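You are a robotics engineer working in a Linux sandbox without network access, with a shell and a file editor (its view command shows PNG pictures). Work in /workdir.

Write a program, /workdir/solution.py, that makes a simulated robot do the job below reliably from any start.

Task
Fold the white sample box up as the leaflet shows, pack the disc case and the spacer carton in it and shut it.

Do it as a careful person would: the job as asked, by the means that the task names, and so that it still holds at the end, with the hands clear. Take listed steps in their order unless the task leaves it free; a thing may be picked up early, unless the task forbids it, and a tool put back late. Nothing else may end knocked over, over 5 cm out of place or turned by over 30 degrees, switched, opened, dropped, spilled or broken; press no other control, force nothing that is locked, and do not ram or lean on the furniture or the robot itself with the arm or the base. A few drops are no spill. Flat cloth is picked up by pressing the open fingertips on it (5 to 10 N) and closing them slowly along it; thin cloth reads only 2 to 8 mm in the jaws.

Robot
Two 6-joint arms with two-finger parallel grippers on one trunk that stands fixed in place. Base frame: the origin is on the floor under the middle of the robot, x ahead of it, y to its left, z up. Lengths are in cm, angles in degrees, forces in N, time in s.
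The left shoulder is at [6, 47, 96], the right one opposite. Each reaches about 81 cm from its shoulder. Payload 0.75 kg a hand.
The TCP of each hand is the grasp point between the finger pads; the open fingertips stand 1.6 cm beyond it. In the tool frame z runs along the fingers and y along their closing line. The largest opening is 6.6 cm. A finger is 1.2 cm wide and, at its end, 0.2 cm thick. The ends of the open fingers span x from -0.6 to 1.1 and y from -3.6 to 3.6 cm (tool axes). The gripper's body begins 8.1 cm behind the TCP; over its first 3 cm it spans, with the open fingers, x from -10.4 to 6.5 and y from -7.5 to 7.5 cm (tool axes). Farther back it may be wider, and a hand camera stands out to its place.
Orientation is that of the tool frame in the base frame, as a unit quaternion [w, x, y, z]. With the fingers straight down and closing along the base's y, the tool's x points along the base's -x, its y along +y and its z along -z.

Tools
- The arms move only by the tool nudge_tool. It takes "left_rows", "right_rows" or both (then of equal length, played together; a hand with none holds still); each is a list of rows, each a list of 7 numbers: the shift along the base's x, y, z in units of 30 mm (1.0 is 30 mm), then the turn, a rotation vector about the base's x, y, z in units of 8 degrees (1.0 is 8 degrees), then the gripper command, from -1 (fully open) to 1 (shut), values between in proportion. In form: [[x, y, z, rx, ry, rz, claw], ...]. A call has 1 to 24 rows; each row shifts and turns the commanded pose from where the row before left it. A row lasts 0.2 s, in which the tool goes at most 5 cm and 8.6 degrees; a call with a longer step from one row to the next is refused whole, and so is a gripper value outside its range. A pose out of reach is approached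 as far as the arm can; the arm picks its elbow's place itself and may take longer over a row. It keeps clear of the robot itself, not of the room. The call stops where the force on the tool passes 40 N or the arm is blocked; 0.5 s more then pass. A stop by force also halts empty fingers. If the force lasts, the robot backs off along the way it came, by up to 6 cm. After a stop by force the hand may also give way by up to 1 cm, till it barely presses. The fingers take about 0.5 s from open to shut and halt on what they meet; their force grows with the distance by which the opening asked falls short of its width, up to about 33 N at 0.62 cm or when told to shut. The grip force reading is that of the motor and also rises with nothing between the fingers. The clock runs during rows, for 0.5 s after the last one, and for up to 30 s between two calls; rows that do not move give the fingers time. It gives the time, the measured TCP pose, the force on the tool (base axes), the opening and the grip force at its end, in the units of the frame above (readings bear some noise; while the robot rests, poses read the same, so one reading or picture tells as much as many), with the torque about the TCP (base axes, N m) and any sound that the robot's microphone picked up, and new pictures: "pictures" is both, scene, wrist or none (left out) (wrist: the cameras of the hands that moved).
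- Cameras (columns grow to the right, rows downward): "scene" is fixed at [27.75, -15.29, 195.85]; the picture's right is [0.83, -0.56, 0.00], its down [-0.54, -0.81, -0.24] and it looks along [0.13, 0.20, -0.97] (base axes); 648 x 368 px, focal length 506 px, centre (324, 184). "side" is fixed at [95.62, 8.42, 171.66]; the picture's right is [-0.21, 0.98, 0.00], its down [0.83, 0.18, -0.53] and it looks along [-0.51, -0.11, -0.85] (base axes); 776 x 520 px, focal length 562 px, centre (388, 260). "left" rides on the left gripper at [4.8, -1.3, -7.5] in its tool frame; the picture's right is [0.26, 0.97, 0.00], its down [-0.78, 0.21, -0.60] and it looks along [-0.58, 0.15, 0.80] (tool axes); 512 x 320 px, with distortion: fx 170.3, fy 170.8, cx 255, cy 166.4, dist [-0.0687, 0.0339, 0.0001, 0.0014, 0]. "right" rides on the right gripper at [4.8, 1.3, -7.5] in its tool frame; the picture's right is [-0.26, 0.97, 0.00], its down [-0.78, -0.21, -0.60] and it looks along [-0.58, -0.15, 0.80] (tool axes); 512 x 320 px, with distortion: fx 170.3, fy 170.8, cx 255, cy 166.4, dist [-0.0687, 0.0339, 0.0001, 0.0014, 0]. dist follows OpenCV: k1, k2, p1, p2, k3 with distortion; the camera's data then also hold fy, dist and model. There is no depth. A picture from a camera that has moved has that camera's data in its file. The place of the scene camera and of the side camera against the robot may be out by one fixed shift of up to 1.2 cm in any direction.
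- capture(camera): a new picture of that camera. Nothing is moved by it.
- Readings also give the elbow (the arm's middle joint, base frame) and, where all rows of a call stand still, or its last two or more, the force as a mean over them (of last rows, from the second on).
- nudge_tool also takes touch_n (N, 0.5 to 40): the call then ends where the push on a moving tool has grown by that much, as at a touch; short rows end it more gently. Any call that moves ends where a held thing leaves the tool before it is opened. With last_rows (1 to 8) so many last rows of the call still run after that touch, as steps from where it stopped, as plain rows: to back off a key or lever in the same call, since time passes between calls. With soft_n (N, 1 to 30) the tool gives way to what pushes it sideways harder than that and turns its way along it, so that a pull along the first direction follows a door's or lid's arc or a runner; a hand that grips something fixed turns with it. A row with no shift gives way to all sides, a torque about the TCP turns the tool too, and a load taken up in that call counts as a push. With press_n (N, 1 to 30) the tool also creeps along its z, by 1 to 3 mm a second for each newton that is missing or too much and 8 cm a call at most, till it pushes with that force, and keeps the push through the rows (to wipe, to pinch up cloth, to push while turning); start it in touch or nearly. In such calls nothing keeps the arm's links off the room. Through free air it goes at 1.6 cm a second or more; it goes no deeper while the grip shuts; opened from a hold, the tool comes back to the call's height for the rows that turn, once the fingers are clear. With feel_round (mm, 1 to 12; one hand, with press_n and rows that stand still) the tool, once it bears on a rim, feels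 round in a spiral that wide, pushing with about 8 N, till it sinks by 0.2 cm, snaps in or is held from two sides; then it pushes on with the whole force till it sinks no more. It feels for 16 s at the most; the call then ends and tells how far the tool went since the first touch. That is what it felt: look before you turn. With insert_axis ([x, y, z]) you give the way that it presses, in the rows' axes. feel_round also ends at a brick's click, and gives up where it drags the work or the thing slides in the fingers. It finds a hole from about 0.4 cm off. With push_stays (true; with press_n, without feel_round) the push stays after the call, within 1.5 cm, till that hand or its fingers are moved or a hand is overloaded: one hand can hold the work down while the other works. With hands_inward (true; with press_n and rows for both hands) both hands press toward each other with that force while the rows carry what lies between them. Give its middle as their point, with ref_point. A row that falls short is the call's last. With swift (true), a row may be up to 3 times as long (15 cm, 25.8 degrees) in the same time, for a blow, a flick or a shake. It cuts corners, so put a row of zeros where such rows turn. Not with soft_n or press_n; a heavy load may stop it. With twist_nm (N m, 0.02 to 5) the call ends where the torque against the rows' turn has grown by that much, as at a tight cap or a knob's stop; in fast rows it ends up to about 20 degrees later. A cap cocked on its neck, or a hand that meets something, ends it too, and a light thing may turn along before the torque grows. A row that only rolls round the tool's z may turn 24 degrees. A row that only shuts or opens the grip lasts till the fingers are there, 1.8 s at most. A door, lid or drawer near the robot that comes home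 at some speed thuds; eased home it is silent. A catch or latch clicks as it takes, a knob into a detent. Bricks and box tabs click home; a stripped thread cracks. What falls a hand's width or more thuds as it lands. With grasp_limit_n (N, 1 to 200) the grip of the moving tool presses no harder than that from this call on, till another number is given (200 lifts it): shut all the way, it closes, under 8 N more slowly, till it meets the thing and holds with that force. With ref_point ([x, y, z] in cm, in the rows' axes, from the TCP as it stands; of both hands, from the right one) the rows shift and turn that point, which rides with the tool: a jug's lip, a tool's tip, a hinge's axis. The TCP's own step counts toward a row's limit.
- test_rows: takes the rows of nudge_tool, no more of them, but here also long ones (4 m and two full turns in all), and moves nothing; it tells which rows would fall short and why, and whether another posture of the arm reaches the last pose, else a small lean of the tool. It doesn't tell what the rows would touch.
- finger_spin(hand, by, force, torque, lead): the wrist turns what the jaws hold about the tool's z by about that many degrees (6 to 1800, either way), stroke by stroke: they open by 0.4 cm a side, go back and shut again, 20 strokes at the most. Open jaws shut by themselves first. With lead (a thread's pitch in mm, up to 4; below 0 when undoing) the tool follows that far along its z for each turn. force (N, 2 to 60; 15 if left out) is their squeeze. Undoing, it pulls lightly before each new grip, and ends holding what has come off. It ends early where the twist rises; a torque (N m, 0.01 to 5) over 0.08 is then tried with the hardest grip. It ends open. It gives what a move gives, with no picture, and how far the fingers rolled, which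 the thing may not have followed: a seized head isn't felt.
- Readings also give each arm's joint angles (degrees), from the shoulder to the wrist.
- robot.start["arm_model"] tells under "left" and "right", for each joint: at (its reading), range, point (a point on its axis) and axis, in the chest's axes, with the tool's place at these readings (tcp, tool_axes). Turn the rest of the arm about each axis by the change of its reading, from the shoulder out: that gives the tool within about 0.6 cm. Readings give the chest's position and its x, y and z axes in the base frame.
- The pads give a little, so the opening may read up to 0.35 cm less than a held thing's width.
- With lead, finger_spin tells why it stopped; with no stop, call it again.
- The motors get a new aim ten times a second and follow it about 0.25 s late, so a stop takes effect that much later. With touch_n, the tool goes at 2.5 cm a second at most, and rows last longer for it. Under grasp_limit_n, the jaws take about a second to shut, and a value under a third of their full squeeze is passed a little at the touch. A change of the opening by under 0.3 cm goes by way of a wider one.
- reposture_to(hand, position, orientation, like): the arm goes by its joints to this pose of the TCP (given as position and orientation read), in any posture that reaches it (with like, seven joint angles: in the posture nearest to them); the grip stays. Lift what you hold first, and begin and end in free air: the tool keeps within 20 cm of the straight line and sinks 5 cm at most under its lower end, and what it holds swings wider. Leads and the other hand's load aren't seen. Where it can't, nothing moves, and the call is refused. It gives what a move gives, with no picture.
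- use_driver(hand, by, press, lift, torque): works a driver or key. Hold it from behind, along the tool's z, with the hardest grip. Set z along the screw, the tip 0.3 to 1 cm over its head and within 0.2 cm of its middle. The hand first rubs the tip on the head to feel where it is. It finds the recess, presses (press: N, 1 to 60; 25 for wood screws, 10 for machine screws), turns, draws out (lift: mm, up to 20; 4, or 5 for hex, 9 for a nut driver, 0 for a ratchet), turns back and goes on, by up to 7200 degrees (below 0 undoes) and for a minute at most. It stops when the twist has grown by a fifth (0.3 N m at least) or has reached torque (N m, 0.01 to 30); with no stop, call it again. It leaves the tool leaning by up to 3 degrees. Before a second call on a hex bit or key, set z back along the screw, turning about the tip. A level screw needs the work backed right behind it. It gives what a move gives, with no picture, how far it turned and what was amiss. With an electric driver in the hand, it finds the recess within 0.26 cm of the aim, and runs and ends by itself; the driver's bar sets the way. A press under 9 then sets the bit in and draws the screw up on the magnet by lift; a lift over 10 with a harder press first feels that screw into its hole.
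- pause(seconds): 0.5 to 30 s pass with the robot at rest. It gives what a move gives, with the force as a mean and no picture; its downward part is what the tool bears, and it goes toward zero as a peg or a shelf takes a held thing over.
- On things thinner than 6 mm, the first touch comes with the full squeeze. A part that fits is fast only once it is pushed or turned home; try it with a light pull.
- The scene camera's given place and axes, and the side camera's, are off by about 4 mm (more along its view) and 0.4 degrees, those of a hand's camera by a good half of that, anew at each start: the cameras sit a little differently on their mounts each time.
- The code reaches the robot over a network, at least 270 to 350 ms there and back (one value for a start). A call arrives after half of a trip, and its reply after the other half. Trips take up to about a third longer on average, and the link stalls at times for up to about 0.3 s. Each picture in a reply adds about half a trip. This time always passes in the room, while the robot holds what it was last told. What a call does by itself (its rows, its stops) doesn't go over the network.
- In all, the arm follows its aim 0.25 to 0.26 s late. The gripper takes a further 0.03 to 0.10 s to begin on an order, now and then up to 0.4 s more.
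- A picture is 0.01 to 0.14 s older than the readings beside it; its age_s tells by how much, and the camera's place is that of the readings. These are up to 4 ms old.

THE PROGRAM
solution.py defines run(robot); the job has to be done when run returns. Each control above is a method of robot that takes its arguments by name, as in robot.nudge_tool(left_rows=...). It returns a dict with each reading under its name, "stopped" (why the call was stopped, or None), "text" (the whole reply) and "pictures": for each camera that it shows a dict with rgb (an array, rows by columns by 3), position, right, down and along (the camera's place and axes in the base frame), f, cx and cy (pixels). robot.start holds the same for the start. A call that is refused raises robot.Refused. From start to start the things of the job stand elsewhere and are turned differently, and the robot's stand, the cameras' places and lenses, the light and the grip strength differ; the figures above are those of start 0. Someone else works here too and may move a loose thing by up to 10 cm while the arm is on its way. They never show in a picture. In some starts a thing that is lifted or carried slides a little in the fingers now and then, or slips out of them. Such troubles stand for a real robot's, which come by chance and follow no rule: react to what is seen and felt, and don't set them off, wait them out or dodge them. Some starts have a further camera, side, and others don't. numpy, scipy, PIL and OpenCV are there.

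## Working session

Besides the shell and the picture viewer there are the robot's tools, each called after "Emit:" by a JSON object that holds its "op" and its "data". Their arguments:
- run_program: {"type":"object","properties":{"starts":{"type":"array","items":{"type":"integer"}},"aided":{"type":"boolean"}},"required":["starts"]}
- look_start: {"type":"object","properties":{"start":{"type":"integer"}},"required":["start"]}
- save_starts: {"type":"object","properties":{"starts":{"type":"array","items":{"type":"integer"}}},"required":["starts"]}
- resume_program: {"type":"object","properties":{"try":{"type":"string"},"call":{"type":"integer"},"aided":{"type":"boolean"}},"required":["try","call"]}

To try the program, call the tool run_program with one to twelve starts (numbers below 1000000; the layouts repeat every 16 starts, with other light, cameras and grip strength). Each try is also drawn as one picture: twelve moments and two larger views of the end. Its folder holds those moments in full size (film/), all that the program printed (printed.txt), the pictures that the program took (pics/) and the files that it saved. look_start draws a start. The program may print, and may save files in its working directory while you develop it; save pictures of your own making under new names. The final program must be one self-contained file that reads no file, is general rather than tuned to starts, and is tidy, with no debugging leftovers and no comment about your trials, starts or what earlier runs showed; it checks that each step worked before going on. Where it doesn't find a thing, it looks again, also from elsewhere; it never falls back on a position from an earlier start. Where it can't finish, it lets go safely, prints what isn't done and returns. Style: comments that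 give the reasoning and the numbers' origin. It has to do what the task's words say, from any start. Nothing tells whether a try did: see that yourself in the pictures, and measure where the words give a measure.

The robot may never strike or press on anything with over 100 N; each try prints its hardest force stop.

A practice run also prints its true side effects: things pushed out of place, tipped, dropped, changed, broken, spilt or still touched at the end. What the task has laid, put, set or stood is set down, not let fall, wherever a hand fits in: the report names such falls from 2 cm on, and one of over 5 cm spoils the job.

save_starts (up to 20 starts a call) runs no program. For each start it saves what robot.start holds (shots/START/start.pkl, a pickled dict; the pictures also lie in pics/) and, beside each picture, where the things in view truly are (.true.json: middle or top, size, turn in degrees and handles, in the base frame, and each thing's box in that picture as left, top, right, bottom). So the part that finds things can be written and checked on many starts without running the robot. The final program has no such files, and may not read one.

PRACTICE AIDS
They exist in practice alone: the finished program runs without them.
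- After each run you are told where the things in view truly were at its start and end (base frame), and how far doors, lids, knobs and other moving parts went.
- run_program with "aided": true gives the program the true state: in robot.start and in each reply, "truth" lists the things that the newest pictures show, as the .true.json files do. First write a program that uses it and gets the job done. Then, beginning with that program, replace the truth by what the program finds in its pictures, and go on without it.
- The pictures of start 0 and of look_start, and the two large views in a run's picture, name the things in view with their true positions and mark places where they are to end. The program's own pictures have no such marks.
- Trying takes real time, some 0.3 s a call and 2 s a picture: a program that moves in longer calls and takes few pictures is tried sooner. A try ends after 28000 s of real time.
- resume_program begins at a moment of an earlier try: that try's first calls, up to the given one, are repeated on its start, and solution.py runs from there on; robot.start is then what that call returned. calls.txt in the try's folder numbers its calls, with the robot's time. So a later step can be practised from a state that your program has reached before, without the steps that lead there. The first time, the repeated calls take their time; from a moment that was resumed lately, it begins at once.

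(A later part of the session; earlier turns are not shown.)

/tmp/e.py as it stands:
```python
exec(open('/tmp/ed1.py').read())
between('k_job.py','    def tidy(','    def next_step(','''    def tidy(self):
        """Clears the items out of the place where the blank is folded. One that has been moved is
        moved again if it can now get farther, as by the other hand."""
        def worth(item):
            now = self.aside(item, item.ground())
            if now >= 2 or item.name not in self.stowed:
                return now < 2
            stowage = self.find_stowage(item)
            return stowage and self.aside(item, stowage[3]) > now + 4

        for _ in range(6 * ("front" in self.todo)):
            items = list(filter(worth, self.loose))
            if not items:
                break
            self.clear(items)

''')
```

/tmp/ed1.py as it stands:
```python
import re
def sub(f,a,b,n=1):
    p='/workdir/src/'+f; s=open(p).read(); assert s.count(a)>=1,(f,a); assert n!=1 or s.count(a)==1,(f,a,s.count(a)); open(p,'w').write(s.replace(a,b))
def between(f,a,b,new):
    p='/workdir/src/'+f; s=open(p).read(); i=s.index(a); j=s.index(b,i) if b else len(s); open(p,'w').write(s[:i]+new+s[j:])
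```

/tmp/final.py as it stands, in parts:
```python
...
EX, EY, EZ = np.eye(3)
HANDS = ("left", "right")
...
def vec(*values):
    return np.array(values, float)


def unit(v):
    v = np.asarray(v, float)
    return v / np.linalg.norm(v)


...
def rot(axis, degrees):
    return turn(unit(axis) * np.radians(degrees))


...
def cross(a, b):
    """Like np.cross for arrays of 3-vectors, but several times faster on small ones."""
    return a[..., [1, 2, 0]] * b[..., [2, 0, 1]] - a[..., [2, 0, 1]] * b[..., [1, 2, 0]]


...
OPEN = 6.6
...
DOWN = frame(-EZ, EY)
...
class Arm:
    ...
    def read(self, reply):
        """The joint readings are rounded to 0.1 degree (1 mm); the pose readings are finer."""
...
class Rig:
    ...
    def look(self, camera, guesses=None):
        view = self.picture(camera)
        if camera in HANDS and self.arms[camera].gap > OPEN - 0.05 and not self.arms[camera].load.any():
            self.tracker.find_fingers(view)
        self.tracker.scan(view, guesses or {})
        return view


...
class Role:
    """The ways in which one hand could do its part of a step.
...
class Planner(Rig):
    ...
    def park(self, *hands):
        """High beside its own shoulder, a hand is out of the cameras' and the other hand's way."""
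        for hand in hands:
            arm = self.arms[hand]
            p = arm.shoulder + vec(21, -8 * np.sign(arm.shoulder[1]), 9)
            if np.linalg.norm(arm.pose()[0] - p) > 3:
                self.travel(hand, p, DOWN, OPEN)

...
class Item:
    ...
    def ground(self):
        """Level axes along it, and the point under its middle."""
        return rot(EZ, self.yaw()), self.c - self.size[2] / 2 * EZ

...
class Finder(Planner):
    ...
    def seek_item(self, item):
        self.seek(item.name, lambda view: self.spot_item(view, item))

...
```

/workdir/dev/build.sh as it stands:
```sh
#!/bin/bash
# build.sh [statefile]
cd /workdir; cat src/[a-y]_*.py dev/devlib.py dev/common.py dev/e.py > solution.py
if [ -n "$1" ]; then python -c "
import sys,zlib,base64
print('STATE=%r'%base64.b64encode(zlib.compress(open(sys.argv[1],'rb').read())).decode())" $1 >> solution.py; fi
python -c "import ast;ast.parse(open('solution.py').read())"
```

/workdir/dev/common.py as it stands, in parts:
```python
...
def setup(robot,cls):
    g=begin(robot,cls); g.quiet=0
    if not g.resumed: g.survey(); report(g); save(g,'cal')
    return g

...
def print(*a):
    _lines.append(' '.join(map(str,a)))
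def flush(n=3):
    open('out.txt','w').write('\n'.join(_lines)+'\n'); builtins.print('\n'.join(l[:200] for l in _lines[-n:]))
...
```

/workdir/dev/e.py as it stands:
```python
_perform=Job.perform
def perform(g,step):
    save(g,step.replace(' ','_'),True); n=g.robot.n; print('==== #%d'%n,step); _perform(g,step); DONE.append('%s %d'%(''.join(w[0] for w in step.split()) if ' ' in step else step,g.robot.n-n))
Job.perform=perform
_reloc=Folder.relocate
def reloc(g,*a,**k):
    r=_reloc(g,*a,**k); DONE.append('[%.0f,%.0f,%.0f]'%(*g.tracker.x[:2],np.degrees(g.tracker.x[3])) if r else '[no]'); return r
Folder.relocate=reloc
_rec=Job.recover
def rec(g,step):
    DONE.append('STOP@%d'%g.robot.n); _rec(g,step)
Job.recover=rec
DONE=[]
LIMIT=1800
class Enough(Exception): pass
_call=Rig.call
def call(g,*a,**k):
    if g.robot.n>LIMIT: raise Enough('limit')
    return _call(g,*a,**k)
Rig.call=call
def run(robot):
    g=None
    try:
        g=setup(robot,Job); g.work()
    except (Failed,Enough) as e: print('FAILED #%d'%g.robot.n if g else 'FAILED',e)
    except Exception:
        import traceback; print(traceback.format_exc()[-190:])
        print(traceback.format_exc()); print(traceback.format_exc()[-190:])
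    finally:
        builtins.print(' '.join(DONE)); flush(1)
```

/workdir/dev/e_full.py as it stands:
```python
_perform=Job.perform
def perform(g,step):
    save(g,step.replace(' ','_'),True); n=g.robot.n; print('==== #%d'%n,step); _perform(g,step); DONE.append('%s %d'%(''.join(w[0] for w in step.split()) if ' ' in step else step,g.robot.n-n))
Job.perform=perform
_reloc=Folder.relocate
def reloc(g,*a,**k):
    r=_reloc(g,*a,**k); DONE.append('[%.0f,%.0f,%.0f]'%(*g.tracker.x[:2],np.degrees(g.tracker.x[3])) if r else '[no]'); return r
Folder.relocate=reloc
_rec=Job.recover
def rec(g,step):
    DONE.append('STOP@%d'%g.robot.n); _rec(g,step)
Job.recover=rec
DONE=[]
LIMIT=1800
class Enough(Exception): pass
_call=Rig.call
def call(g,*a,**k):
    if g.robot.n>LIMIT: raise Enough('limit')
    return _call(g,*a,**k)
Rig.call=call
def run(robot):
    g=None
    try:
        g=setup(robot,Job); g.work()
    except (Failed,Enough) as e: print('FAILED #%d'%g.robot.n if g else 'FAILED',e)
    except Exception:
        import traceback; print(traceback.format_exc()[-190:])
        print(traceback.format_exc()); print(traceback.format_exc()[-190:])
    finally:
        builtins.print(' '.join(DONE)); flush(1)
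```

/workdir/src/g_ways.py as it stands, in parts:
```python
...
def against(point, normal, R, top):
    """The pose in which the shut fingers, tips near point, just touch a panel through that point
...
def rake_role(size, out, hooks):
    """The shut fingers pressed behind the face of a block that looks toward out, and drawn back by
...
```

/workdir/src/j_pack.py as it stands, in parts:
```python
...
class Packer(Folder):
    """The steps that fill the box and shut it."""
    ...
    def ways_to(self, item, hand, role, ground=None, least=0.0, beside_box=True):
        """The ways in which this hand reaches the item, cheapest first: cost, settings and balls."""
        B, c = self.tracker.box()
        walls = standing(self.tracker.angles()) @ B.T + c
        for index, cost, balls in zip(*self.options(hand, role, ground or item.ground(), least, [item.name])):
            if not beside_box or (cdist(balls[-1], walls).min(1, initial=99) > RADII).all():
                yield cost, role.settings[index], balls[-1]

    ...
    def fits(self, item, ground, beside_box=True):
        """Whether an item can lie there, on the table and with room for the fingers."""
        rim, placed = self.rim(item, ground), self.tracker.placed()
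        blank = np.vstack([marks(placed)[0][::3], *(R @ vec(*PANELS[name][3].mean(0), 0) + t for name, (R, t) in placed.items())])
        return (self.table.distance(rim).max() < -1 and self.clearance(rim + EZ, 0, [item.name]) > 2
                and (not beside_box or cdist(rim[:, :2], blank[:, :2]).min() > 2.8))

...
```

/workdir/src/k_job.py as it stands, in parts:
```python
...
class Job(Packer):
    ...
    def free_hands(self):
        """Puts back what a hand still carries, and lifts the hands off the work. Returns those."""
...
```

```bash
cd /workdir; cp dev/e_full.py dev/e.py; cat >> dev/e.py <<'E'
_rake=Packer.rake
def rake(g,item,hand,poses):
    T0=dict(g.robot.T[item.name]); _rake(g,item,hand,poses); T=g.robot.T[item.name]; B,c=item.ground()
    s='rake %s %s lean %.0f stroke %s moved %s turn %.0f tilt %s'%(item.name[:4],hand[0],np.degrees(np.arccos(-poses[1][1][2,2])),(B@(poses[2][0]-poses[1][0]))[:2],np.subtract(T['centre'],T0['centre'])[:2],T['yaw']-T0['yaw'],T['tilt'])
    print(s); DONE.append('\n'+s)
Packer.rake=rake
def run(robot):
    g=None
    try:
        g=setup(robot,Job)
        for item in g.items:
          for want in (50,45):
            B,c=item.ground(); hand=min(HANDS,key=lambda h:np.linalg.norm(c-g.arms[h].shoulder))
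            angle=max(range(0,360,30),key=lambda a:unit(c-g.arms[hand].shoulder)@B@rot(EZ,a)@EX)
            out=(rot(EZ,angle)@EX).round(9); u=unit((c-g.arms[hand].shoulder)*[1,1,0])
            ways=[w for w in g.ways_to(item,hand,rake_role(item.size,out,False),None,-.5) if -w[1][1][1][2,2]<np.cos(np.radians(want)) and unit(B@w[1][1][1][:,2]*[1,1,0])@u>.8]
            if ways and g.fits(item,(B,c-2*B@out)): g.rake(item,hand,ways[0][1])
    except (Failed,Enough) as e: print('FAILED #%d'%g.robot.n if g else 'FAILED',e)
    except Exception:
        import traceback; print(traceback.format_exc()); print(traceback.format_exc()[-190:])
    finally:
        builtins.print(' '.join(DONE)); flush(1)
E
dev/build.sh
```

```text
(no output)
```

Emit:
{"op": "run_program", "data": {"starts": [10,4,1], "aided": true}}

```text
start 10: the program ran to its end; ended at 163 s after 56 calls; force stops 0; side effects: none; picture: runs/100_start10/film.png
truly, at the start (base frame, cm): white sample box middle [38.2, 12.2, 74.1], turned 64.0 degrees; disc case middle [54.4, -17.8, 75.1], turned 141.0 degrees; white sample box inside top [38.1, 12.3, 74.3], turned 64.0 degrees; spacer carton middle [65.3, -11.7, 75.1], turned -88.0 degrees; white sample box left back ear middle [22.6, 6.7, 74.1], turned to 0.0 degrees (shut 90.0, open 0.0); white sample box back wall middle [27.6, 17.3, 74.1], turned to -0.0 degrees (shut 90.0, open 0.0); white sample box left side middle [33.1, 1.6, 74.1], turned to 0.0 degrees (shut 90.0, open 0.0); white sample box left lid wing middle [12.6, 12.6, 74.1], turned to 0.0 degrees (shut 90.0, open 0.0); white sample box lid middle [17.6, 22.1, 74.1], turned to 0.0 degrees (shut 90.0, open 0.0); white sample box right back ear middle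 [32.8, 27.8, 74.1], turned to 0.0 degrees (shut 90.0, open 0.0); white sample box right side middle [43.3, 22.7, 74.1], turned to 0.0 degrees (shut 90.0, open 0.0); white sample box right lid wing middle [21.9, 31.9, 74.1], turned to 0.0 degrees (shut 90.0, open 0.0); white sample box left front ear middle [43.7, -3.5, 74.1], turned to -0.0 degrees (shut 90.0, open 0.0); white sample box front wall middle [48.8, 7.1, 74.1], turned to -0.0 degrees (shut 90.0, open 0.0); white sample box wall top middle [51.4, 5.8, 74.1], turned to -0.0 degrees (shut 90.0, open 0.0); white sample box inner wall middle [53.9, 4.6, 74.1], turned to -0.0 degrees (shut 90.0, open 0.0)
truly, at the end (base frame, cm): white sample box middle [38.2, 12.2, 74.1], turned 64.0 degrees; disc case middle [54.4, -17.8, 75.1], turned 141.0 degrees; white sample box inside top [38.1, 12.3, 74.3], turned 64.0 degrees; spacer carton middle [65.3, -11.7, 75.1], turned -88.0 degrees; white sample box left front ear middle [43.7, -3.5, 74.1], turned to -0.0 degrees (shut 90.0, open 0.0); white sample box inner wall middle [53.9, 4.6, 74.1], turned to -0.0 degrees (shut 90.0, open 0.0); white sample box wall top middle [51.4, 5.8, 74.1], turned to -0.0 degrees (shut 90.0, open 0.0); white sample box front wall middle [48.8, 7.1, 74.1], turned to -0.0 degrees (shut 90.0, open 0.0); white sample box left side middle [33.1, 1.6, 74.1], turned to 0.0 degrees (shut 90.0, open 0.0); white sample box right lid wing middle [21.9, 31.9, 74.1], turned to 0.0 degrees (shut 90.0, open 0.0); white sample box right back ear middle [32.8, 27.8, 74.1], turned to 0.0 degrees (shut 90.0, open 0.0); leaflet middle [55.8, 42.2, 87.3], turned -49.0 degrees; white sample box right front ear middle [53.9, 17.6, 74.1], turned to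 -0.0 degrees (shut 90.0, open 0.0); white sample box lid middle [17.6, 22.1, 74.1], turned to 0.0 degrees (shut 90.0, open 0.0); white sample box back wall middle [27.6, 17.3, 74.1], turned to -0.0 degrees (shut 90.0, open 0.0); white sample box right side middle [43.3, 22.7, 74.1], turned to 0.0 degrees (shut 90.0, open 0.0)
truly, parts that move: white sample box left back ear turns from 90 (shut) to 0 (open) degrees: 0 at the start, 0 to 0 on the way, 0 at the end; white sample box back wall turns from 90 (shut) to 0 (open) degrees: -0 at the start, -0 to -0 on the way, -0 at the end; white sample box left side turns from 90 (shut) to 0 (open) degrees: 0 at the start, 0 to 0 on the way, 0 at the end; white sample box left lid wing turns from 90 (shut) to 0 (open) degrees: 0 at the start, 0 to 0 on the way, 0 at the end; white sample box lid turns from 90 (shut) to 0 (open) degrees: 0 at the start, 0 to 0 on the way, 0 at the end; white sample box right back ear turns from 90 (shut) to 0 (open) degrees: 0 at the start, 0 to 0 on the way, 0 at the end; white sample box right side turns from 90 (shut) to 0 (open) degrees: 0 at the start, 0 to 0 on the way, 0 at the end; white sample box right lid wing turns from 90 (shut) to 0 (open) degrees: 0 at the start, 0 to 0 on the way, 0 at the end

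rake disc r lean 52 stroke [-4.17 -1.69] moved [0. 0.] turn 0 tilt 0
FAILED #56 the disc case is not where it was

start 4: the program ran to its end; ended at 140 s after 50 calls; force stops 0; side effects: none; picture: runs/100_start4/film.png
truly, at the start (base frame, cm): white sample box middle [34.3, 11.7, 74.1], turned 44.0 degrees; disc case middle [64.8, 14.3, 75.1], turned -39.0 degrees; white sample box inside top [34.2, 11.9, 74.3], turned 44.0 degrees; spacer carton middle [52.7, -9.4, 75.1], turned 98.0 degrees; leaflet middle [47.5, 41.8, 87.3], turned -54.0 degrees; white sample box right back ear middle [34.5, 28.3, 74.1], turned to 0.0 degrees (shut 90.0, open 0.0); white sample box right side middle [42.7, 19.9, 74.1], turned to 0.0 degrees (shut 90.0, open 0.0); white sample box back wall middle [26.1, 20.1, 74.1], turned to -0.0 degrees (shut 90.0, open 0.0); white sample box right lid wing middle [25.7, 35.8, 74.1], turned to 0.0 degrees (shut 90.0, open 0.0); white sample box lid middle [18.3, 28.1, 74.1], turned to 0.0 degrees (shut 90.0, open 0.0); white sample box left front ear middle [34.2, -4.8, 74.1], turned to -0.0 degrees (shut 90.0, open 0.0); white sample box right front ear middle [50.9, 11.6, 74.1], turned to -0.0 degrees (shut 90.0, open 0.0); white sample box left side middle [26.0, 3.5, 74.1], turned to 0.0 degrees (shut 90.0, open 0.0); white sample box wall top middle [44.6, 1.3, 74.1], turned to -0.0 degrees (shut 90.0, open 0.0); white sample box front wall middle [42.6, 3.4, 74.1], turned to -0.0 degrees (shut 90.0, open 0.0); white sample box inner wall middle [46.6, -0.7, 74.1], turned to -0.0 degrees (shut 90.0, open 0.0)
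truly, at the end (base frame, cm): white sample box middle [34.3, 11.7, 74.1], turned 44.0 degrees; disc case middle [64.8, 14.3, 75.1], turned -39.0 degrees; white sample box inside top [34.2, 11.9, 74.3], turned 44.0 degrees; spacer carton middle [52.7, -9.4, 75.1], turned 98.0 degrees; white sample box right front ear middle [50.9, 11.6, 74.1], turned to -0.0 degrees (shut 90.0, open 0.0); white sample box right side middle [42.7, 19.9, 74.1], turned to 0.0 degrees (shut 90.0, open 0.0); white sample box inner wall middle [46.6, -0.7, 74.1], turned to -0.0 degrees (shut 90.0, open 0.0); white sample box wall top middle [44.6, 1.3, 74.1], turned to -0.0 degrees (shut 90.0, open 0.0); white sample box front wall middle [42.6, 3.4, 74.1], turned to -0.0 degrees (shut 90.0, open 0.0); leaflet middle [47.5, 41.8, 87.3], turned -54.0 degrees; white sample box right back ear middle [34.5, 28.3, 74.1], turned to 0.0 degrees (shut 90.0, open 0.0); white sample box left front ear middle [34.2, -4.8, 74.1], turned to -0.0 degrees (shut 90.0, open 0.0); white sample box back wall middle [26.1, 20.1, 74.1], turned to -0.0 degrees (shut 90.0, open 0.0); white sample box left side middle [26.0, 3.5, 74.1], turned to 0.0 degrees (shut 90.0, open 0.0); white sample box right lid wing middle [25.7, 35.8, 74.1], turned to 0.0 degrees (shut 90.0, open 0.0)
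truly, parts that move: white sample box right back ear turns from 90 (shut) to 0 (open) degrees: 0 at the start, 0 to 0 on the way, 0 at the end; white sample box right side turns from 90 (shut) to 0 (open) degrees: 0 at the start, 0 to 0 on the way, 0 at the end; white sample box back wall turns from 90 (shut) to 0 (open) degrees: -0 at the start, -0 to -0 on the way, -0 at the end; white sample box right lid wing turns from 90 (shut) to 0 (open) degrees: 0 at the start, 0 to 0 on the way, 0 at the end; white sample box lid turns from 90 (shut) to 0 (open) degrees: 0 at the start, 0 to 0 on the way, 0 at the end; white sample box left front ear turns from 90 (shut) to 0 (open) degrees: -0 at the start, -0 to -0 on the way, -0 at the end; white sample box right front ear turns from 90 (shut) to 0 (open) degrees: -0 at the start, -0 to -0 on the way, -0 at the end; white sample box left side turns from 90 (shut) to 0 (open) degrees: 0 at the start, 0 to 0 on the way, 0 at the end

FAILED #50 the disc case is not where it was

start 1: the program ran to its end; ended at 223 s after 84 calls; force stops 0; side effects: spacer carton is still touched; picture: runs/100_start1/film.png
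truly, at the start (base frame, cm): white sample box middle [37.0, 10.0, 74.1], turned 51.0 degrees; disc case middle [58.3, -10.4, 75.1], turned 51.0 degrees; white sample box inside top [36.9, 10.1, 74.3], turned 51.0 degrees; spacer carton middle [68.9, -15.9, 75.1], turned 115.0 degrees; white sample box back wall middle [27.9, 17.4, 74.1], turned to -0.0 degrees (shut 90.0, open 0.0); white sample box left side middle [29.7, 0.9, 74.1], turned to 0.0 degrees (shut 90.0, open 0.0); white sample box right side middle [44.3, 19.2, 74.1], turned to 0.0 degrees (shut 90.0, open 0.0); white sample box left back ear middle [20.6, 8.2, 74.1], turned to 0.0 degrees (shut 90.0, open 0.0); white sample box right back ear middle [35.2, 26.5, 74.1], turned to 0.0 degrees (shut 90.0, open 0.0); white sample box front wall middle [46.1, 2.7, 74.1], turned to -0.0 degrees (shut 90.0, open 0.0); white sample box lid middle [19.1, 24.4, 74.1], turned to 0.0 degrees (shut 90.0, open 0.0); white sample box wall top middle [48.4, 0.9, 74.1], turned to -0.0 degrees (shut 90.0, open 0.0); white sample box left front ear middle [38.8, -6.4, 74.1], turned to -0.0 degrees (shut 90.0, open 0.0); white sample box right front ear middle [53.5, 11.8, 74.1], turned to -0.0 degrees (shut 90.0, open 0.0); white sample box left lid wing middle [12.2, 16.3, 74.1], turned to 0.0 degrees (shut 90.0, open 0.0); white sample box right lid wing middle [25.6, 32.9, 74.1], turned to 0.0 degrees (shut 90.0, open 0.0)
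truly, at the end (base frame, cm): white sample box middle [37.0, 10.0, 74.1], turned 51.0 degrees; disc case middle [52.5, -12.7, 75.1], turned 50.0 degrees; white sample box inside top [36.9, 10.1, 74.3], turned 51.0 degrees; spacer carton middle [66.1, -17.2, 76.5], turned 117.0 degrees; white sample box inner wall middle [50.6, -0.9, 74.1], turned to -0.0 degrees (shut 90.0, open 0.0); white sample box wall top middle [48.4, 0.9, 74.1], turned to -0.0 degrees (shut 90.0, open 0.0); white sample box front wall middle [46.1, 2.7, 74.1], turned to -0.0 degrees (shut 90.0, open 0.0); white sample box left front ear middle [38.8, -6.4, 74.1], turned to -0.0 degrees (shut 90.0, open 0.0); white sample box right front ear middle [53.5, 11.8, 74.1], turned to -0.0 degrees (shut 90.0, open 0.0); white sample box right lid wing middle [25.6, 32.9, 74.1], turned to 0.0 degrees (shut 90.0, open 0.0); white sample box right back ear middle [35.2, 26.5, 74.1], turned to 0.0 degrees (shut 90.0, open 0.0); white sample box lid middle [19.1, 24.4, 74.1], turned to 0.0 degrees (shut 90.0, open 0.0); white sample box lid flap middle [10.8, 31.1, 74.1], turned to 0.0 degrees (shut 90.0, open 0.0); white sample box back wall middle [27.9, 17.4, 74.1], turned to -0.0 degrees (shut 90.0, open 0.0); leaflet middle [58.6, 31.6, 87.3], turned -43.0 degrees; white sample box right side middle [44.3, 19.2, 74.1], turned to 0.0 degrees (shut 90.0, open 0.0)
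truly, parts that move: white sample box back wall turns from 90 (shut) to 0 (open) degrees: -0 at the start, -0 to -0 on the way, -0 at the end; white sample box left side turns from 90 (shut) to 0 (open) degrees: 0 at the start, 0 to 0 on the way, 0 at the end; white sample box right side turns from 90 (shut) to 0 (open) degrees: 0 at the start, 0 to 0 on the way, 0 at the end; white sample box left back ear turns from 90 (shut) to 0 (open) degrees: 0 at the start, 0 to 0 on the way, 0 at the end; white sample box right back ear turns from 90 (shut) to 0 (open) degrees: 0 at the start, 0 to 0 on the way, 0 at the end; white sample box front wall turns from 90 (shut) to 0 (open) degrees: -0 at the start, -0 to -0 on the way, -0 at the end; white sample box lid turns from 90 (shut) to 0 (open) degrees: 0 at the start, 0 to 0 on the way, 0 at the end; white sample box wall top turns from 90 (shut) to 0 (open) degrees: -0 at the start, -0 to -0 on the way, -0 at the end

rake disc r lean 52 stroke [-4.2  -1.61] moved [-1.8 -0.7] turn 0 tilt 0 
rake disc r lean 46 stroke [-4.25 -1.47] moved [-4.  -1.6] turn -1 tilt 0 
rake spac r lean 52 stroke [-3.53 -1.88] moved [-2.8 -1.3] turn 2 tilt 90
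FAILED #84 the spacer carton has moved
```

```bash
cd /workdir; for s in 10 4 1; do echo == $s; tail -25 runs/100_start$s/out.txt | cut -c1-220; ls runs/100_start$s runs/100_start$s/pics | tr '\n' ' '; done; grep -n "def locate" -A32 src/h_find.py; grep -n "def seek_item" -A25 src/h_find.py; grep -n "def move" -A40 src/e_rig.py
```

```text
== 10
   look#11 l 0.96 198 moved [-0.04 -0.89  0.04]
   look#13 l 0.90 162 moved [-0.03 -0.08 -0.01]
   look#16 l 0.65 132 moved [ 0.04  0.01 -0.08]
   look#17 scene 0.97 250 [38.07 11.76 73.91] 64.2
   look#19 l 0.91 279 moved [-0.08 -0.05  0.13]
   look#22 l 0.96 294 moved [ 0.03  0.17 -0.06]
   look#26 r 0.86 183 moved [-0.39  0.33 -0.39]
   look#30 r 0.96 201 moved [-0.12  0.02 -0.13]
   look#32 r 0.99 281 moved [ 0.03 -0.05  0.  ]
   look#36 r 0.88 143 moved [-0.08  0.04 -0.02]
   look#40 r 0.98 270 moved [ 0.04 -0.01  0.04]
   look#43 scene 0.97 259 [38.37 12.13 73.94] 64.6
box [ 0.17 -0.07] 73.94 0.6 leaflet 1.9 [-0.3 -0.7] 2 [ 0.1  -0.32  0.05] [ 0.33 -0.18  0.  ] ['column', 'leaflet', 'wall 0', 'wall 2', 'wall 3', 'disc case', 'spacer carton'] [-1.58 -0.14  0.27  3.19 -0.13  0.67] [ 0.81
STATE cal call 43
   #47 located 0.54 0.6 gap 6.60 ('disc', array([ 0.63, -0.28, -0.18]), 1, 0)
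rake disc r lean 52 stroke [-4.17 -1.69] moved [0. 0.] turn 0 tilt 0
FAILED #56 the disc case is not where it was
runs/100_start10: calls.txt film film.png out.txt pics printed.txt solution.py state_cal.pkl v011l.jpg v013l.jpg v016l.jpg v017s.jpg v019l.jpg v022l.jpg v026r.jpg v030r.jpg v032r.jpg v036r.jpg v040r.jpg v043s.jpg  runs/100_start10/pics: 000_left.json 000_left.png 000_right.json 000_right.png 000_scene.json 000_scene.png 000_side.json 000_side.png 006_scene.json 006_scene.png 007_scene.json 007_scene.png 008_scene.json 008_scene.png 009_scene.json 009_scene.png 010_scene.json 010_scene.png 012_left.json 012_left.png 015_left.json 015_left.png 019_left.json 019_left.png 020_scene.json 020_scene.png 022_left.json 022_left.png 028_left.json 028_left.png 034_right.json 034_right.png 040_right.json 040_right.png 042_right.json 042_right.png 048_right.json 048_right.png 055_right.json 055_right.png 059_scene.json 059_scene.png 064_right.json 064_right.png 072_scene.json 072_scene.png 076_right.json 076_right.png == 4
   look#11 l 1.00 150 moved [-1.07 -0.23 -0.25]
   look#14 l 0.98 166 moved [ 0.16 -0.01 -0.02]
   look#18 l 0.96 276 moved [ 0.2   0.04 -0.04]
   look#20 l 0.81 246 moved [-0.03  0.19 -0.05]
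   look#24 l 0.99 268 moved [ 0.1  -0.03  0.07]
   look#27 r 0.87 206 moved [-0.02  0.22  0.85]
   look#31 r 0.98 255 moved [-0.11  0.1   0.08]
   look#33 r 0.91 137 moved [0.17 0.11 0.01]
   look#37 r 0.95 181 moved [ 0.02 -0.09  0.1 ]
   look#41 r 1.01 143 moved [ 0.01 -0.   -0.03]
   look#44 scene 0.97 315 [34.82 11.74 73.96] 44.6
box [0.52 0.04] 73.96 0.6 leaflet 1.8 [ 0.75 -0.8 ] 1 [0.83 0.2  0.05] [0.67 0.28 0.  ] ['column', 'leaflet', 'wall 0', 'wall 2', 'wall 4', 'disc case', 'spacer carton'] [ 0.42 -0.19  0.68 -2.   -2.31 -2.25] [-0.47 -0.92
STATE cal call 44
FAILED #50 the disc case is not where it was
runs/100_start4: calls.txt film film.png out.txt pics printed.txt solution.py state_cal.pkl v011l.jpg v014l.jpg v018l.jpg v020l.jpg v024l.jpg v027r.jpg v031r.jpg v033r.jpg v037r.jpg v041r.jpg v044s.jpg  runs/100_start4/pics: 000_left.json 000_left.png 000_right.json 000_right.png 000_scene.json 000_scene.png 000_side.json 000_side.png 006_scene.json 006_scene.png 007_scene.json 007_scene.png 008_scene.json 008_scene.png 009_scene.json 009_scene.png 010_scene.json 010_scene.png 012_left.json 012_left.png 017_left.json 017_left.png 023_left.json 023_left.png 026_left.json 026_left.png 032_left.json 032_left.png 037_right.json 037_right.png 043_right.json 043_right.png 046_right.json 046_right.png 052_right.json 052_right.png 058_right.json 058_right.png 062_scene.json 062_scene.png 069_left.json 069_left.png == 1
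   look#11 l 1.00 227 moved [-0.59  1.18  0.43]
   look#13 l 0.95 183 moved [-0.13  0.05  0.24]
   look#16 l 1.03 245 moved [-0.17  0.1  -0.17]
   look#18 l 1.00 277 moved [ 0.08  0.18 -0.21]
   look#22 l 0.69 192 moved [-0.02 -0.01 -0.03]
   look#23 scene 1.00 294 [36.44  9.68 74.1 ] 51.0
   look#27 r 0.95 156 moved [-0.83  0.21 -0.48]
   look#31 r 1.03 304 moved [-0.05 -0.04  0.02]
   look#33 r 1.00 292 moved [0.   0.11 0.04]
   look#36 r 1.01 145 moved [ 0.02 -0.06 -0.01]
   look#39 r 1.03 223 moved [0.01 0.03 0.05]
   look#42 scene 0.99 355 [36.47  9.68 74.08] 51.1
box [-0.53 -0.32] 74.08 0.1 leaflet 2.0 [-0.85 -0.85] -0 [-0.92 -0.47  0.05] [-0.65 -0.35  0.  ] ['column', 'leaflet', 'wall 0', 'wall 3', 'disc case', 'spacer carton'] [-1.17 -0.2  -0.44  4.09  2.06  3.58] [ 1.52  0.02 
STATE cal call 42
   #47 located 0.81 0.7 gap 6.59 ('disc', array([-1.58, -0.25, -0.05]), 0, 0) ('spac', array([-0.65, -0.35,  0.  ]), 0, 0)
rake disc r lean 52 stroke [-4.2  -1.61] moved [-1.8 -0.7] turn 0 tilt 0
   #60 located 0.77 0.7 gap 6.56 ('disc', array([-0.78, -0.4 , -0.6 ]), 0, 0)
rake disc r lean 46 stroke [-4.25 -1.47] moved [-4.  -1.6] turn -1 tilt 0
   #75 located 1.00 0.4 gap 6.56 ('spac', array([-0.47, -0.16,  0.28]), -1, 0)
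rake spac r lean 52 stroke [-3.53 -1.88] moved [-2.8 -1.3] turn 2 tilt 90
   #84 located 0.36 5.4 gap 6.59 ('spac', array([ 4.28,  1.45, -1.4 ]), 1, 90)
FAILED #84 the spacer carton has moved
runs/100_start1: calls.txt film film.png out.txt pics printed.txt solution.py state_cal.pkl v011l.jpg v013l.jpg v016l.jpg v018l.jpg v022l.jpg v023s.jpg v027r.jpg v031r.jpg v033r.jpg v036r.jpg v039r.jpg v042s.jpg  runs/100_start1/pics: 000_left.json 000_left.png 000_right.json 000_right.png 000_scene.json 000_scene.png 000_side.json 000_side.png 006_scene.json 006_scene.png 007_scene.json 007_scene.png 008_scene.json 008_scene.png 009_scene.json 009_scene.png 010_scene.json 010_scene.png 012_left.json 012_left.png 016_left.json 016_left.png 020_left.json 020_left.png 023_left.json 023_left.png 029_left.json 029_left.png 030_scene.json 030_scene.png 036_right.json 036_right.png 042_right.json 042_right.png 045_right.json 045_right.png 049_right.json 049_right.png 053_right.json 053_right.png 057_scene.json 057_scene.png 063_right.json 063_right.png 074_scene.json 074_scene.png 079_right.json 079_right.png 090_scene.json 090_scene.png 097_right.json 097_right.png 104_scene.json 104_scene.png 107_right.json 107_right.png 238:    def locate(self, hand, item):
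239-        """Fits an item that lies flat to a picture from a hand's camera."""
240-        view, before = self.picture(hand), item.c
241-        spread = np.r_[1, 1, 0.3, np.radians((1, 1, 4))]
242-        share = item.fit(view, spread)
243-        if share < 0.6:     # it lies too far off for that, or is seen so slantwise that part of its rim has no colour
244-            if not item.spot_in(view, places_round(before, 14, 1), 1) or item.fit(view, spread) < 0.35:
245-                item.c = before
246-                raise Stopped("the %s is not where it was" % item.name)
247-        self.note("located %.2f" % share, hand, np.linalg.norm(item.c - before))
248-        self.solids[item.name] = Solid.block(item.size, item.c, item.R)
249-        if np.linalg.norm(item.c - before) > 3:
250-            raise Stopped("the %s has moved" % item.name)
251-
252-    def spot_box_nearby(self, view):
253-        yaws = np.degrees(self.tracker.x[3]) + np.arange(-48, 49, 6)
254-        return self.spot_box(view, places_round(self.tracker.box()[1], 14, 2), yaws)
255-
256-    def watch(self, hand):
257-        """A look at the box with a hand's camera. If that fits badly, the scene camera tells
258-        whether the box is still where it was."""
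259-        view = self.look(hand)
260-        share, (B, c) = self.tracker.share, self.tracker.box()
261-        if share < 0.7:
262-            scene = self.look("scene")
263-            share = max(share, self.tracker.share)
264-            if self.tracker.share < 0.75 and not self.spot_box_nearby(scene) and share < 0.55:
265-                raise Stopped("the box is not where it was")
266-            if np.linalg.norm(self.tracker.box()[1] - c) + 15 * np.linalg.norm(rotvec(B.T @ self.tracker.box()[0])) > 2.5:
267-                raise Stopped("the box has moved")
268-        return view
269-
270-    def cover(self, view, white):
235:    def seek_item(self, item):
236-        self.seek(item.name, lambda view: self.spot_item(view, item))
237-
238-    def locate(self, hand, item):
239-        """Fits an item that lies flat to a picture from a hand's camera."""
240-        view, before = self.picture(hand), item.c
241-        spread = np.r_[1, 1, 0.3, np.radians((1, 1, 4))]
242-        share = item.fit(view, spread)
243-        if share < 0.6:     # it lies too far off for that, or is seen so slantwise that part of its rim has no colour
244-            if not item.spot_in(view, places_round(before, 14, 1), 1) or item.fit(view, spread) < 0.35:
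245-                item.c = before
246-                raise Stopped("the %s is not where it was" % item.name)
247-        self.note("located %.2f" % share, hand, np.linalg.norm(item.c - before))
248-        self.solids[item.name] = Solid.block(item.size, item.c, item.R)
249-        if np.linalg.norm(item.c - before) > 3:
250-            raise Stopped("the %s has moved" % item.name)
251-
252-    def spot_box_nearby(self, view):
253-        yaws = np.degrees(self.tracker.x[3]) + np.arange(-48, 49, 6)
254-        return self.spot_box(view, places_round(self.tracker.box()[1], 14, 2), yaws)
255-
256-    def watch(self, hand):
257-        """A look at the box with a hand's camera. If that fits badly, the scene camera tells
258-        whether the box is still where it was."""
259-        view = self.look(hand)
260-        share, (B, c) = self.tracker.share, self.tracker.box()
79:    def move(self, hand, *way, step=2.0, **options):
80-        self.play(hand, self.aims(hand, way, step), **options)
81-
82-    def withdraw(self, hand, opening=None):
83-        """Opens a hand a little and takes it out of the work from wherever it has stopped. The
84-        lower fingertip stays in its place meanwhile, as it may stand on something."""
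85-        arm = self.arms[hand]
86-        (p, R), arm.opening, arm.twist = arm.pose(), arm.gap, np.zeros(3)
87-        opening = min(OPEN, arm.gap + 1) if opening is None else opening
88-        p = p + 0.3 * EZ + R[:, 1] * np.clip(4 * R[2, 1], -1, 1) * (opening - arm.gap) / 2
89-        self.move(hand, (p, R, opening, 0 * EZ), (), (p + 2 * EZ - 2 * R[:, 2],), (p + 5.5 * EZ - 2 * R[:, 2],), step=1.2)
90-
91-    def settle(self, hand, p=None, R=None, within=0.13):
92-        """Brings a hand in free air to rest at its target."""
93-        arm = self.arms[hand]
94-        p0, R0 = arm.target()
95-        p, R = p0 if p is None else p, R0 if R is None else R
96-        if np.linalg.norm(p - p0) > 0.02 or np.linalg.norm(R - R0) > 0.002:
97-            self.move(hand, (p, R))
98-        for _ in range(3):
99-            if np.linalg.norm(arm.pose()[0] - p) < within:
100-                break
101-            arm.learn()
102-            arm.goal = arm.q.copy()
103-            self.move(hand, (p, R))
104-        if np.linalg.norm(arm.pose()[0] - p) > 0.6:     # more than friction explains: the aim is not what it is believed to be
105-            arm.knows, arm.trim = "nothing", 0 * arm.trim
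106-
107-    def picture(self, camera):
108-        view = View(camera, self.robot.capture(camera=camera)["pictures"][camera])
109-        self.tracker.hide(view)
110-        return view
111-
112-    def look(self, camera, guesses=None):
113-        view = self.picture(camera)
114-        if camera in HANDS and self.arms[camera].gap > OPEN - 0.05 and not self.arms[camera].load.any():
115-            self.tracker.find_fingers(view)
116-        self.tracker.scan(view, guesses or {})
117-        return view
118-
```

View /workdir/runs/100_start1/film.png

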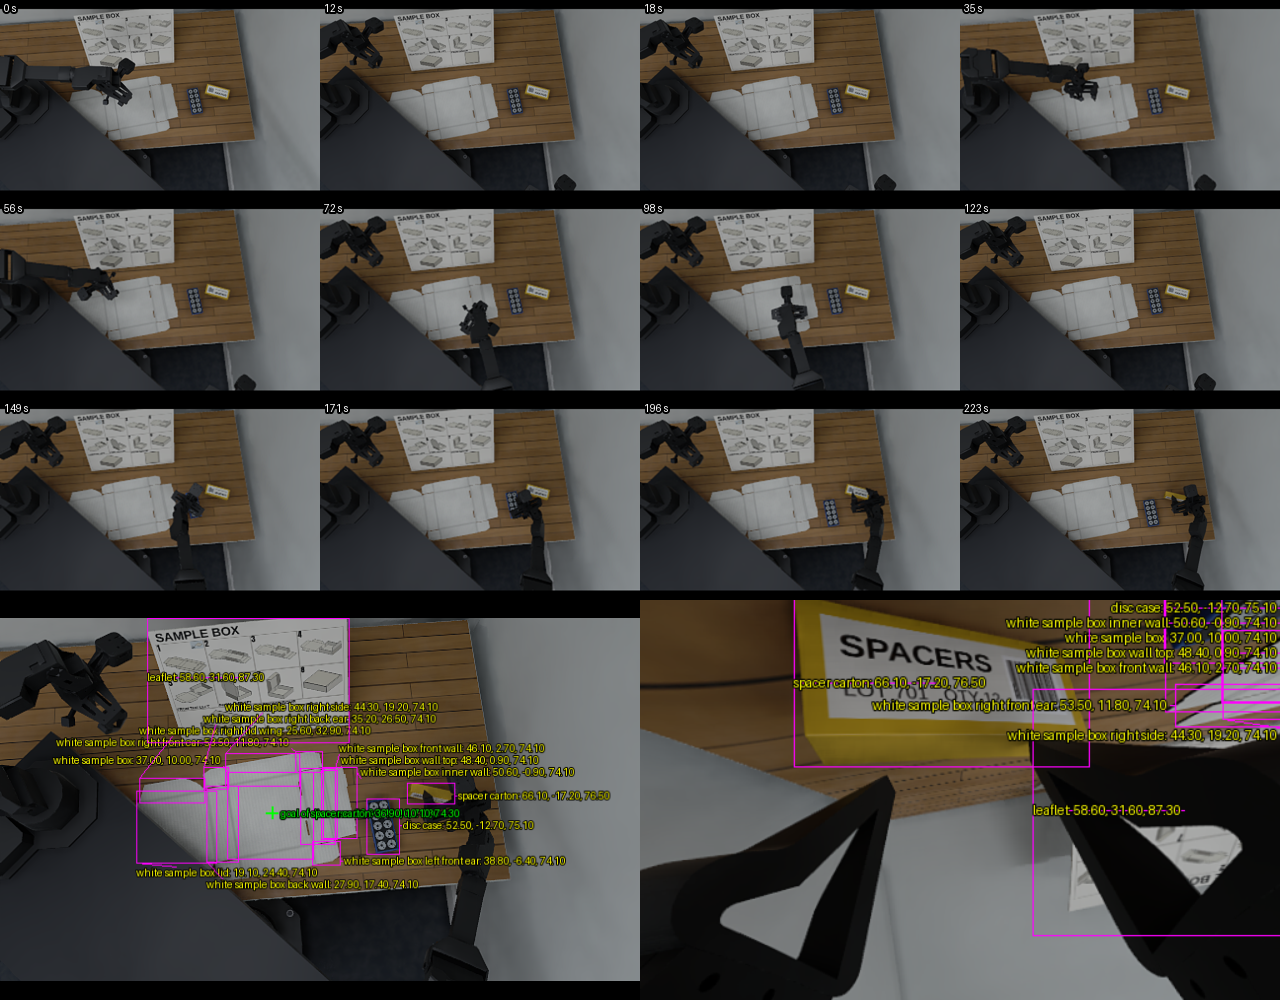

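```bash
cd /workdir; python3 - <<'E'
exec(open('/tmp/ed1.py').read())
between('g_ways.py','def rake_role(','def make_roles','''def rake_role(size, out, hooks):
    """The shut fingers pressed behind the face of a block that looks toward out, and drawn back by
    4.5 cm. Where they cannot hook it so, they press on its top, and the hand rights itself as it
    comes nearer, lest its wrist become straight. A hand that leans so far has its camera underneath
    and needs 7 cm of height for a look."""
    def stroke_from(spot):
        # The fingers may slide for half of the stroke. They would tip the block over an edge that is
        # nearer than its height times the friction, 1.3 cm, and they may be 0.6 cm off.
        return min(4.5, 2 * (np.min((size / 2 + np.sign(out) * spot - 0.6)[:2] / (np.abs(out[:2]) + 1e-9)) - 1.3))

    tops = [vec(x, y, 0) * (size / 2 - 1.2) + size[2] * EZ for x in np.linspace(-1, 1, 7) for y in (-1, 0, 1)]
    spots = [((out / 2 + EZ) * size - 0.5 * EZ, 4.5)] if hooks else [(top, stroke_from(top)) for top in tops if stroke_from(top) > 1]
    ways = []
    for lean, toward in [(0, 0)] + [(lean, toward) for lean in (25, 38, 46, 52)[:4 - hooks] for toward in range(0, 360, 15)]:
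        for yaw in (90, 270):
            R, R_end = (rot(EZ, toward) @ rot(EX, a) @ rot(EZ, yaw) @ DOWN for a in (lean, lean if hooks else min(lean, 41)))
            for spot, stroke in spots:
                p = against(spot, out, R, size[2])[0] if hooks else spot + 0.48 * abs(R[2, 0]) * EZ
                poses = [(p + 7 * EZ, R_end, OPEN), (p, R, 0.0), (p - stroke * out, R_end, 0.0)]
                ways.append((lean / 20 - stroke + abs(cross(spot, out)[2]) / 4, poses, poses))
    return Role(ways, {})


''')
E
grep -n "def against" -A12 src/g_ways.py; grep -n "Item(" src/*.py; (python3 /tmp/reach.py 10 1 > /tmp/r1.txt &  python3 /tmp/reach.py 4 3 > /tmp/r2.txt; wait); cat /tmp/r1.txt /tmp/r2.txt | cut -c1-170
```

```text
83:def against(point, normal, R, top):
84-    """The pose in which the shut fingers, tips near point, just touch a panel through that point
85-    from the side that its normal points to. The panel ends at the height top."""
86-    corners = np.array([(x, y, 0) for x in (-0.48, 0.48) for y in (-0.24, 0.24)]) @ R.T
87-    flanks = np.array([(x, y, -1) for x in (-0.35, 0.22) for y in (-0.39, 0.39)]) @ R.T
88-    rims = corners + flanks * ((top - point[2] - corners[:, 2]) / flanks[:, 2]).clip(0)[:, None]
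89-    return point - normal * (np.vstack([corners, rims]) @ normal).min(), R, 0.0
90-
91-
92-def ear_pose(ear, R, side, angle, lift=0.0):
93-    """The shut fingers on the outer face of an ear that is folded by angle."""
94-    M, t = fold({PANELS[ear][0]: side, ear: angle})[ear]
95-    _, hinge, out, _ = PANELS[ear]
src/h_find.py:128:    return [Item("disc case", (12.8, 5.4, 2.3), "blue", 3.5), Item("spacer carton", (11.5, 5.0, 2.2), "yellow", -3.0)]
10 box [46.2  0.2] 22.0 [array([ 67., -28.]), array([ 65.3, -11.7])]
   disc 10 0 [ 77. -25.] 74 ok  rt38 rt38 <disc r (38, 3.8, 10)-69,-24,15 a6 <disc r (-25, 0, 0) 1s
   disc 7 0 [ 74. -26.] 71 ok  <disc r (38, 2, 10)-69,-26,0 a7 <disc r (25, 0, 0) 0s
   spac 10 -50 [ 75. -15.] 76 FAIL no hand reaches the spacer carton  2s
   spac 10 0 [74. -7.] 79 FAIL no hand reaches the spacer carton  3s
   spac 10 50 [67. -2.] 76 ok  [lid*: r 42,-4,8 n1] rt46 rt46 rt52 lt46 lt46 lt46 lt38 <spac l (-38, 3.8, 10)-59,12,105 a-1 [spacer carton: r 42,-2,1 n2] <spac l (30, 0, 
   spac 7 0 [71. -8.] 76 FAIL no hand reaches the spacer carton  3s
   spac 7 65 [65. -5.] 72 ok  rt46 rt38 rh46 <spac r (26, 3.8, 10)-63,-12,15 a1 <spac r (-25, 0, 0) 1s
1 box [35. -2.] 9.0 [array([ 63., -30.]), array([ 68.9, -15.9])]
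   spac 10 0 [ 78. -11.] 80 FAIL no hand reaches the spacer carton  2s
   spac 10 50 [71. -6.] 77 FAIL no hand reaches the spacer carton  3s
   spac 7 0 [ 75. -13.] 77 FAIL no hand reaches the spacer carton  2s
   spac 7 65 [69. -9.] 73 ok  rt46 rt46 rt46 rt38 lt46 lt46 <spac l (-46, 3.8, 10)-39,54,75 a13 <spac l (10, 0, 0) 6s
4 box [ 34.3 -12.3] -12.0 [array([64.8, 14.3]), array([ 61., -32.])]
   disc 10 -50 [67.  4.] 74 ok  <disc l (-38, 3.8, 10)-27,42,120 a0 <disc l (-18, 0, 0) 4s
   disc 10 0 [74.  9.] 77 FAIL no hand reaches the disc case  2s
   disc 7 0 [71. 11.] 74 ok  <disc l (-38, 3.8, 10)-27,42,120 a0 <disc l (-18, 0, 0) 3s
   disc 7 65 [70. 18.] 71 ok  [disc case*: r 32,-6,2 n2] lt46 lt46 lt52 lt46 lt46 lt38 lt25 <disc l (-14, 0, 10)-27,42,120 a0 <disc l (-10, 0, 0) 6s
3 box [43.3 -0.3] 9.0 [array([ 67., -20.]), array([66.6, 15.8])]
   disc 10 50 [ 70. -10.] 74 ok  <disc r (38, 3.8, 0)-63,-12,15 a0 <disc r (25, 0, 0) 0s
   disc 7 65 [ 67. -13.] 70 ok  <disc r (38, 0, 0)-65,-16,15 a2 <disc r (25, 0, 0) 0s
   spac 10 -50 [69.  6.] 75 ok  lt46 lt52 lt46 lt38 lh46 <spac l (26, 0, -10)-61,10,120 a-0 <spac l (30, 0, 0) 1s
   spac 10 0 [75. 11.] 78 FAIL no hand reaches the spacer carton  3s
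   spac 10 50 [76. 20.] 75 ok  lt52 lt46 lt52 lt46 lt46 lh46 <spac l (-26, 2, 10)-67,22,0 a5 <spac l (30, 0, 0) 2s
   spac 7 0 [73. 13.] 75 ok  lt46 lt52 lt46 lt38 lh46 <spac l (-26, 2, 10)-63,16,0 a1 [spacer carton: r 41,-0,9 n2] <spac l (-25, 0, 0) 2s
   spac 7 65 [72. 20.] 71 ok  lt46 lt38 lh46 <spac l (-26, 0, 10)-65,22,0 a3 <spac l (30, 0, 0) 1s
```

```bash
cd /workdir; python3 - <<'E'
s=open('dev/e.py').read()
s=s.replace("for want in (50,45):","for want in (50,45,45):").replace("if ways and g.fits(item,(B,c-2*B@out)): g.rake(item,hand,ways[0][1])","""if ways and g.fits(item,(B,c-2*B@out)):
                try: g.rake(item,hand,ways[0][1])
                except Stopped as e: DONE.append('\\nSTOP %s'%e); g.free_hands(); g.park(hand); g.seek_item(item)""")
s=s.replace("s='rake %s","s='spot %s '%poses[1][0][:2]+'rake %s")
open('dev/e.py','w').write(s)
E
dev/build.sh
```

```text
(no output)
```

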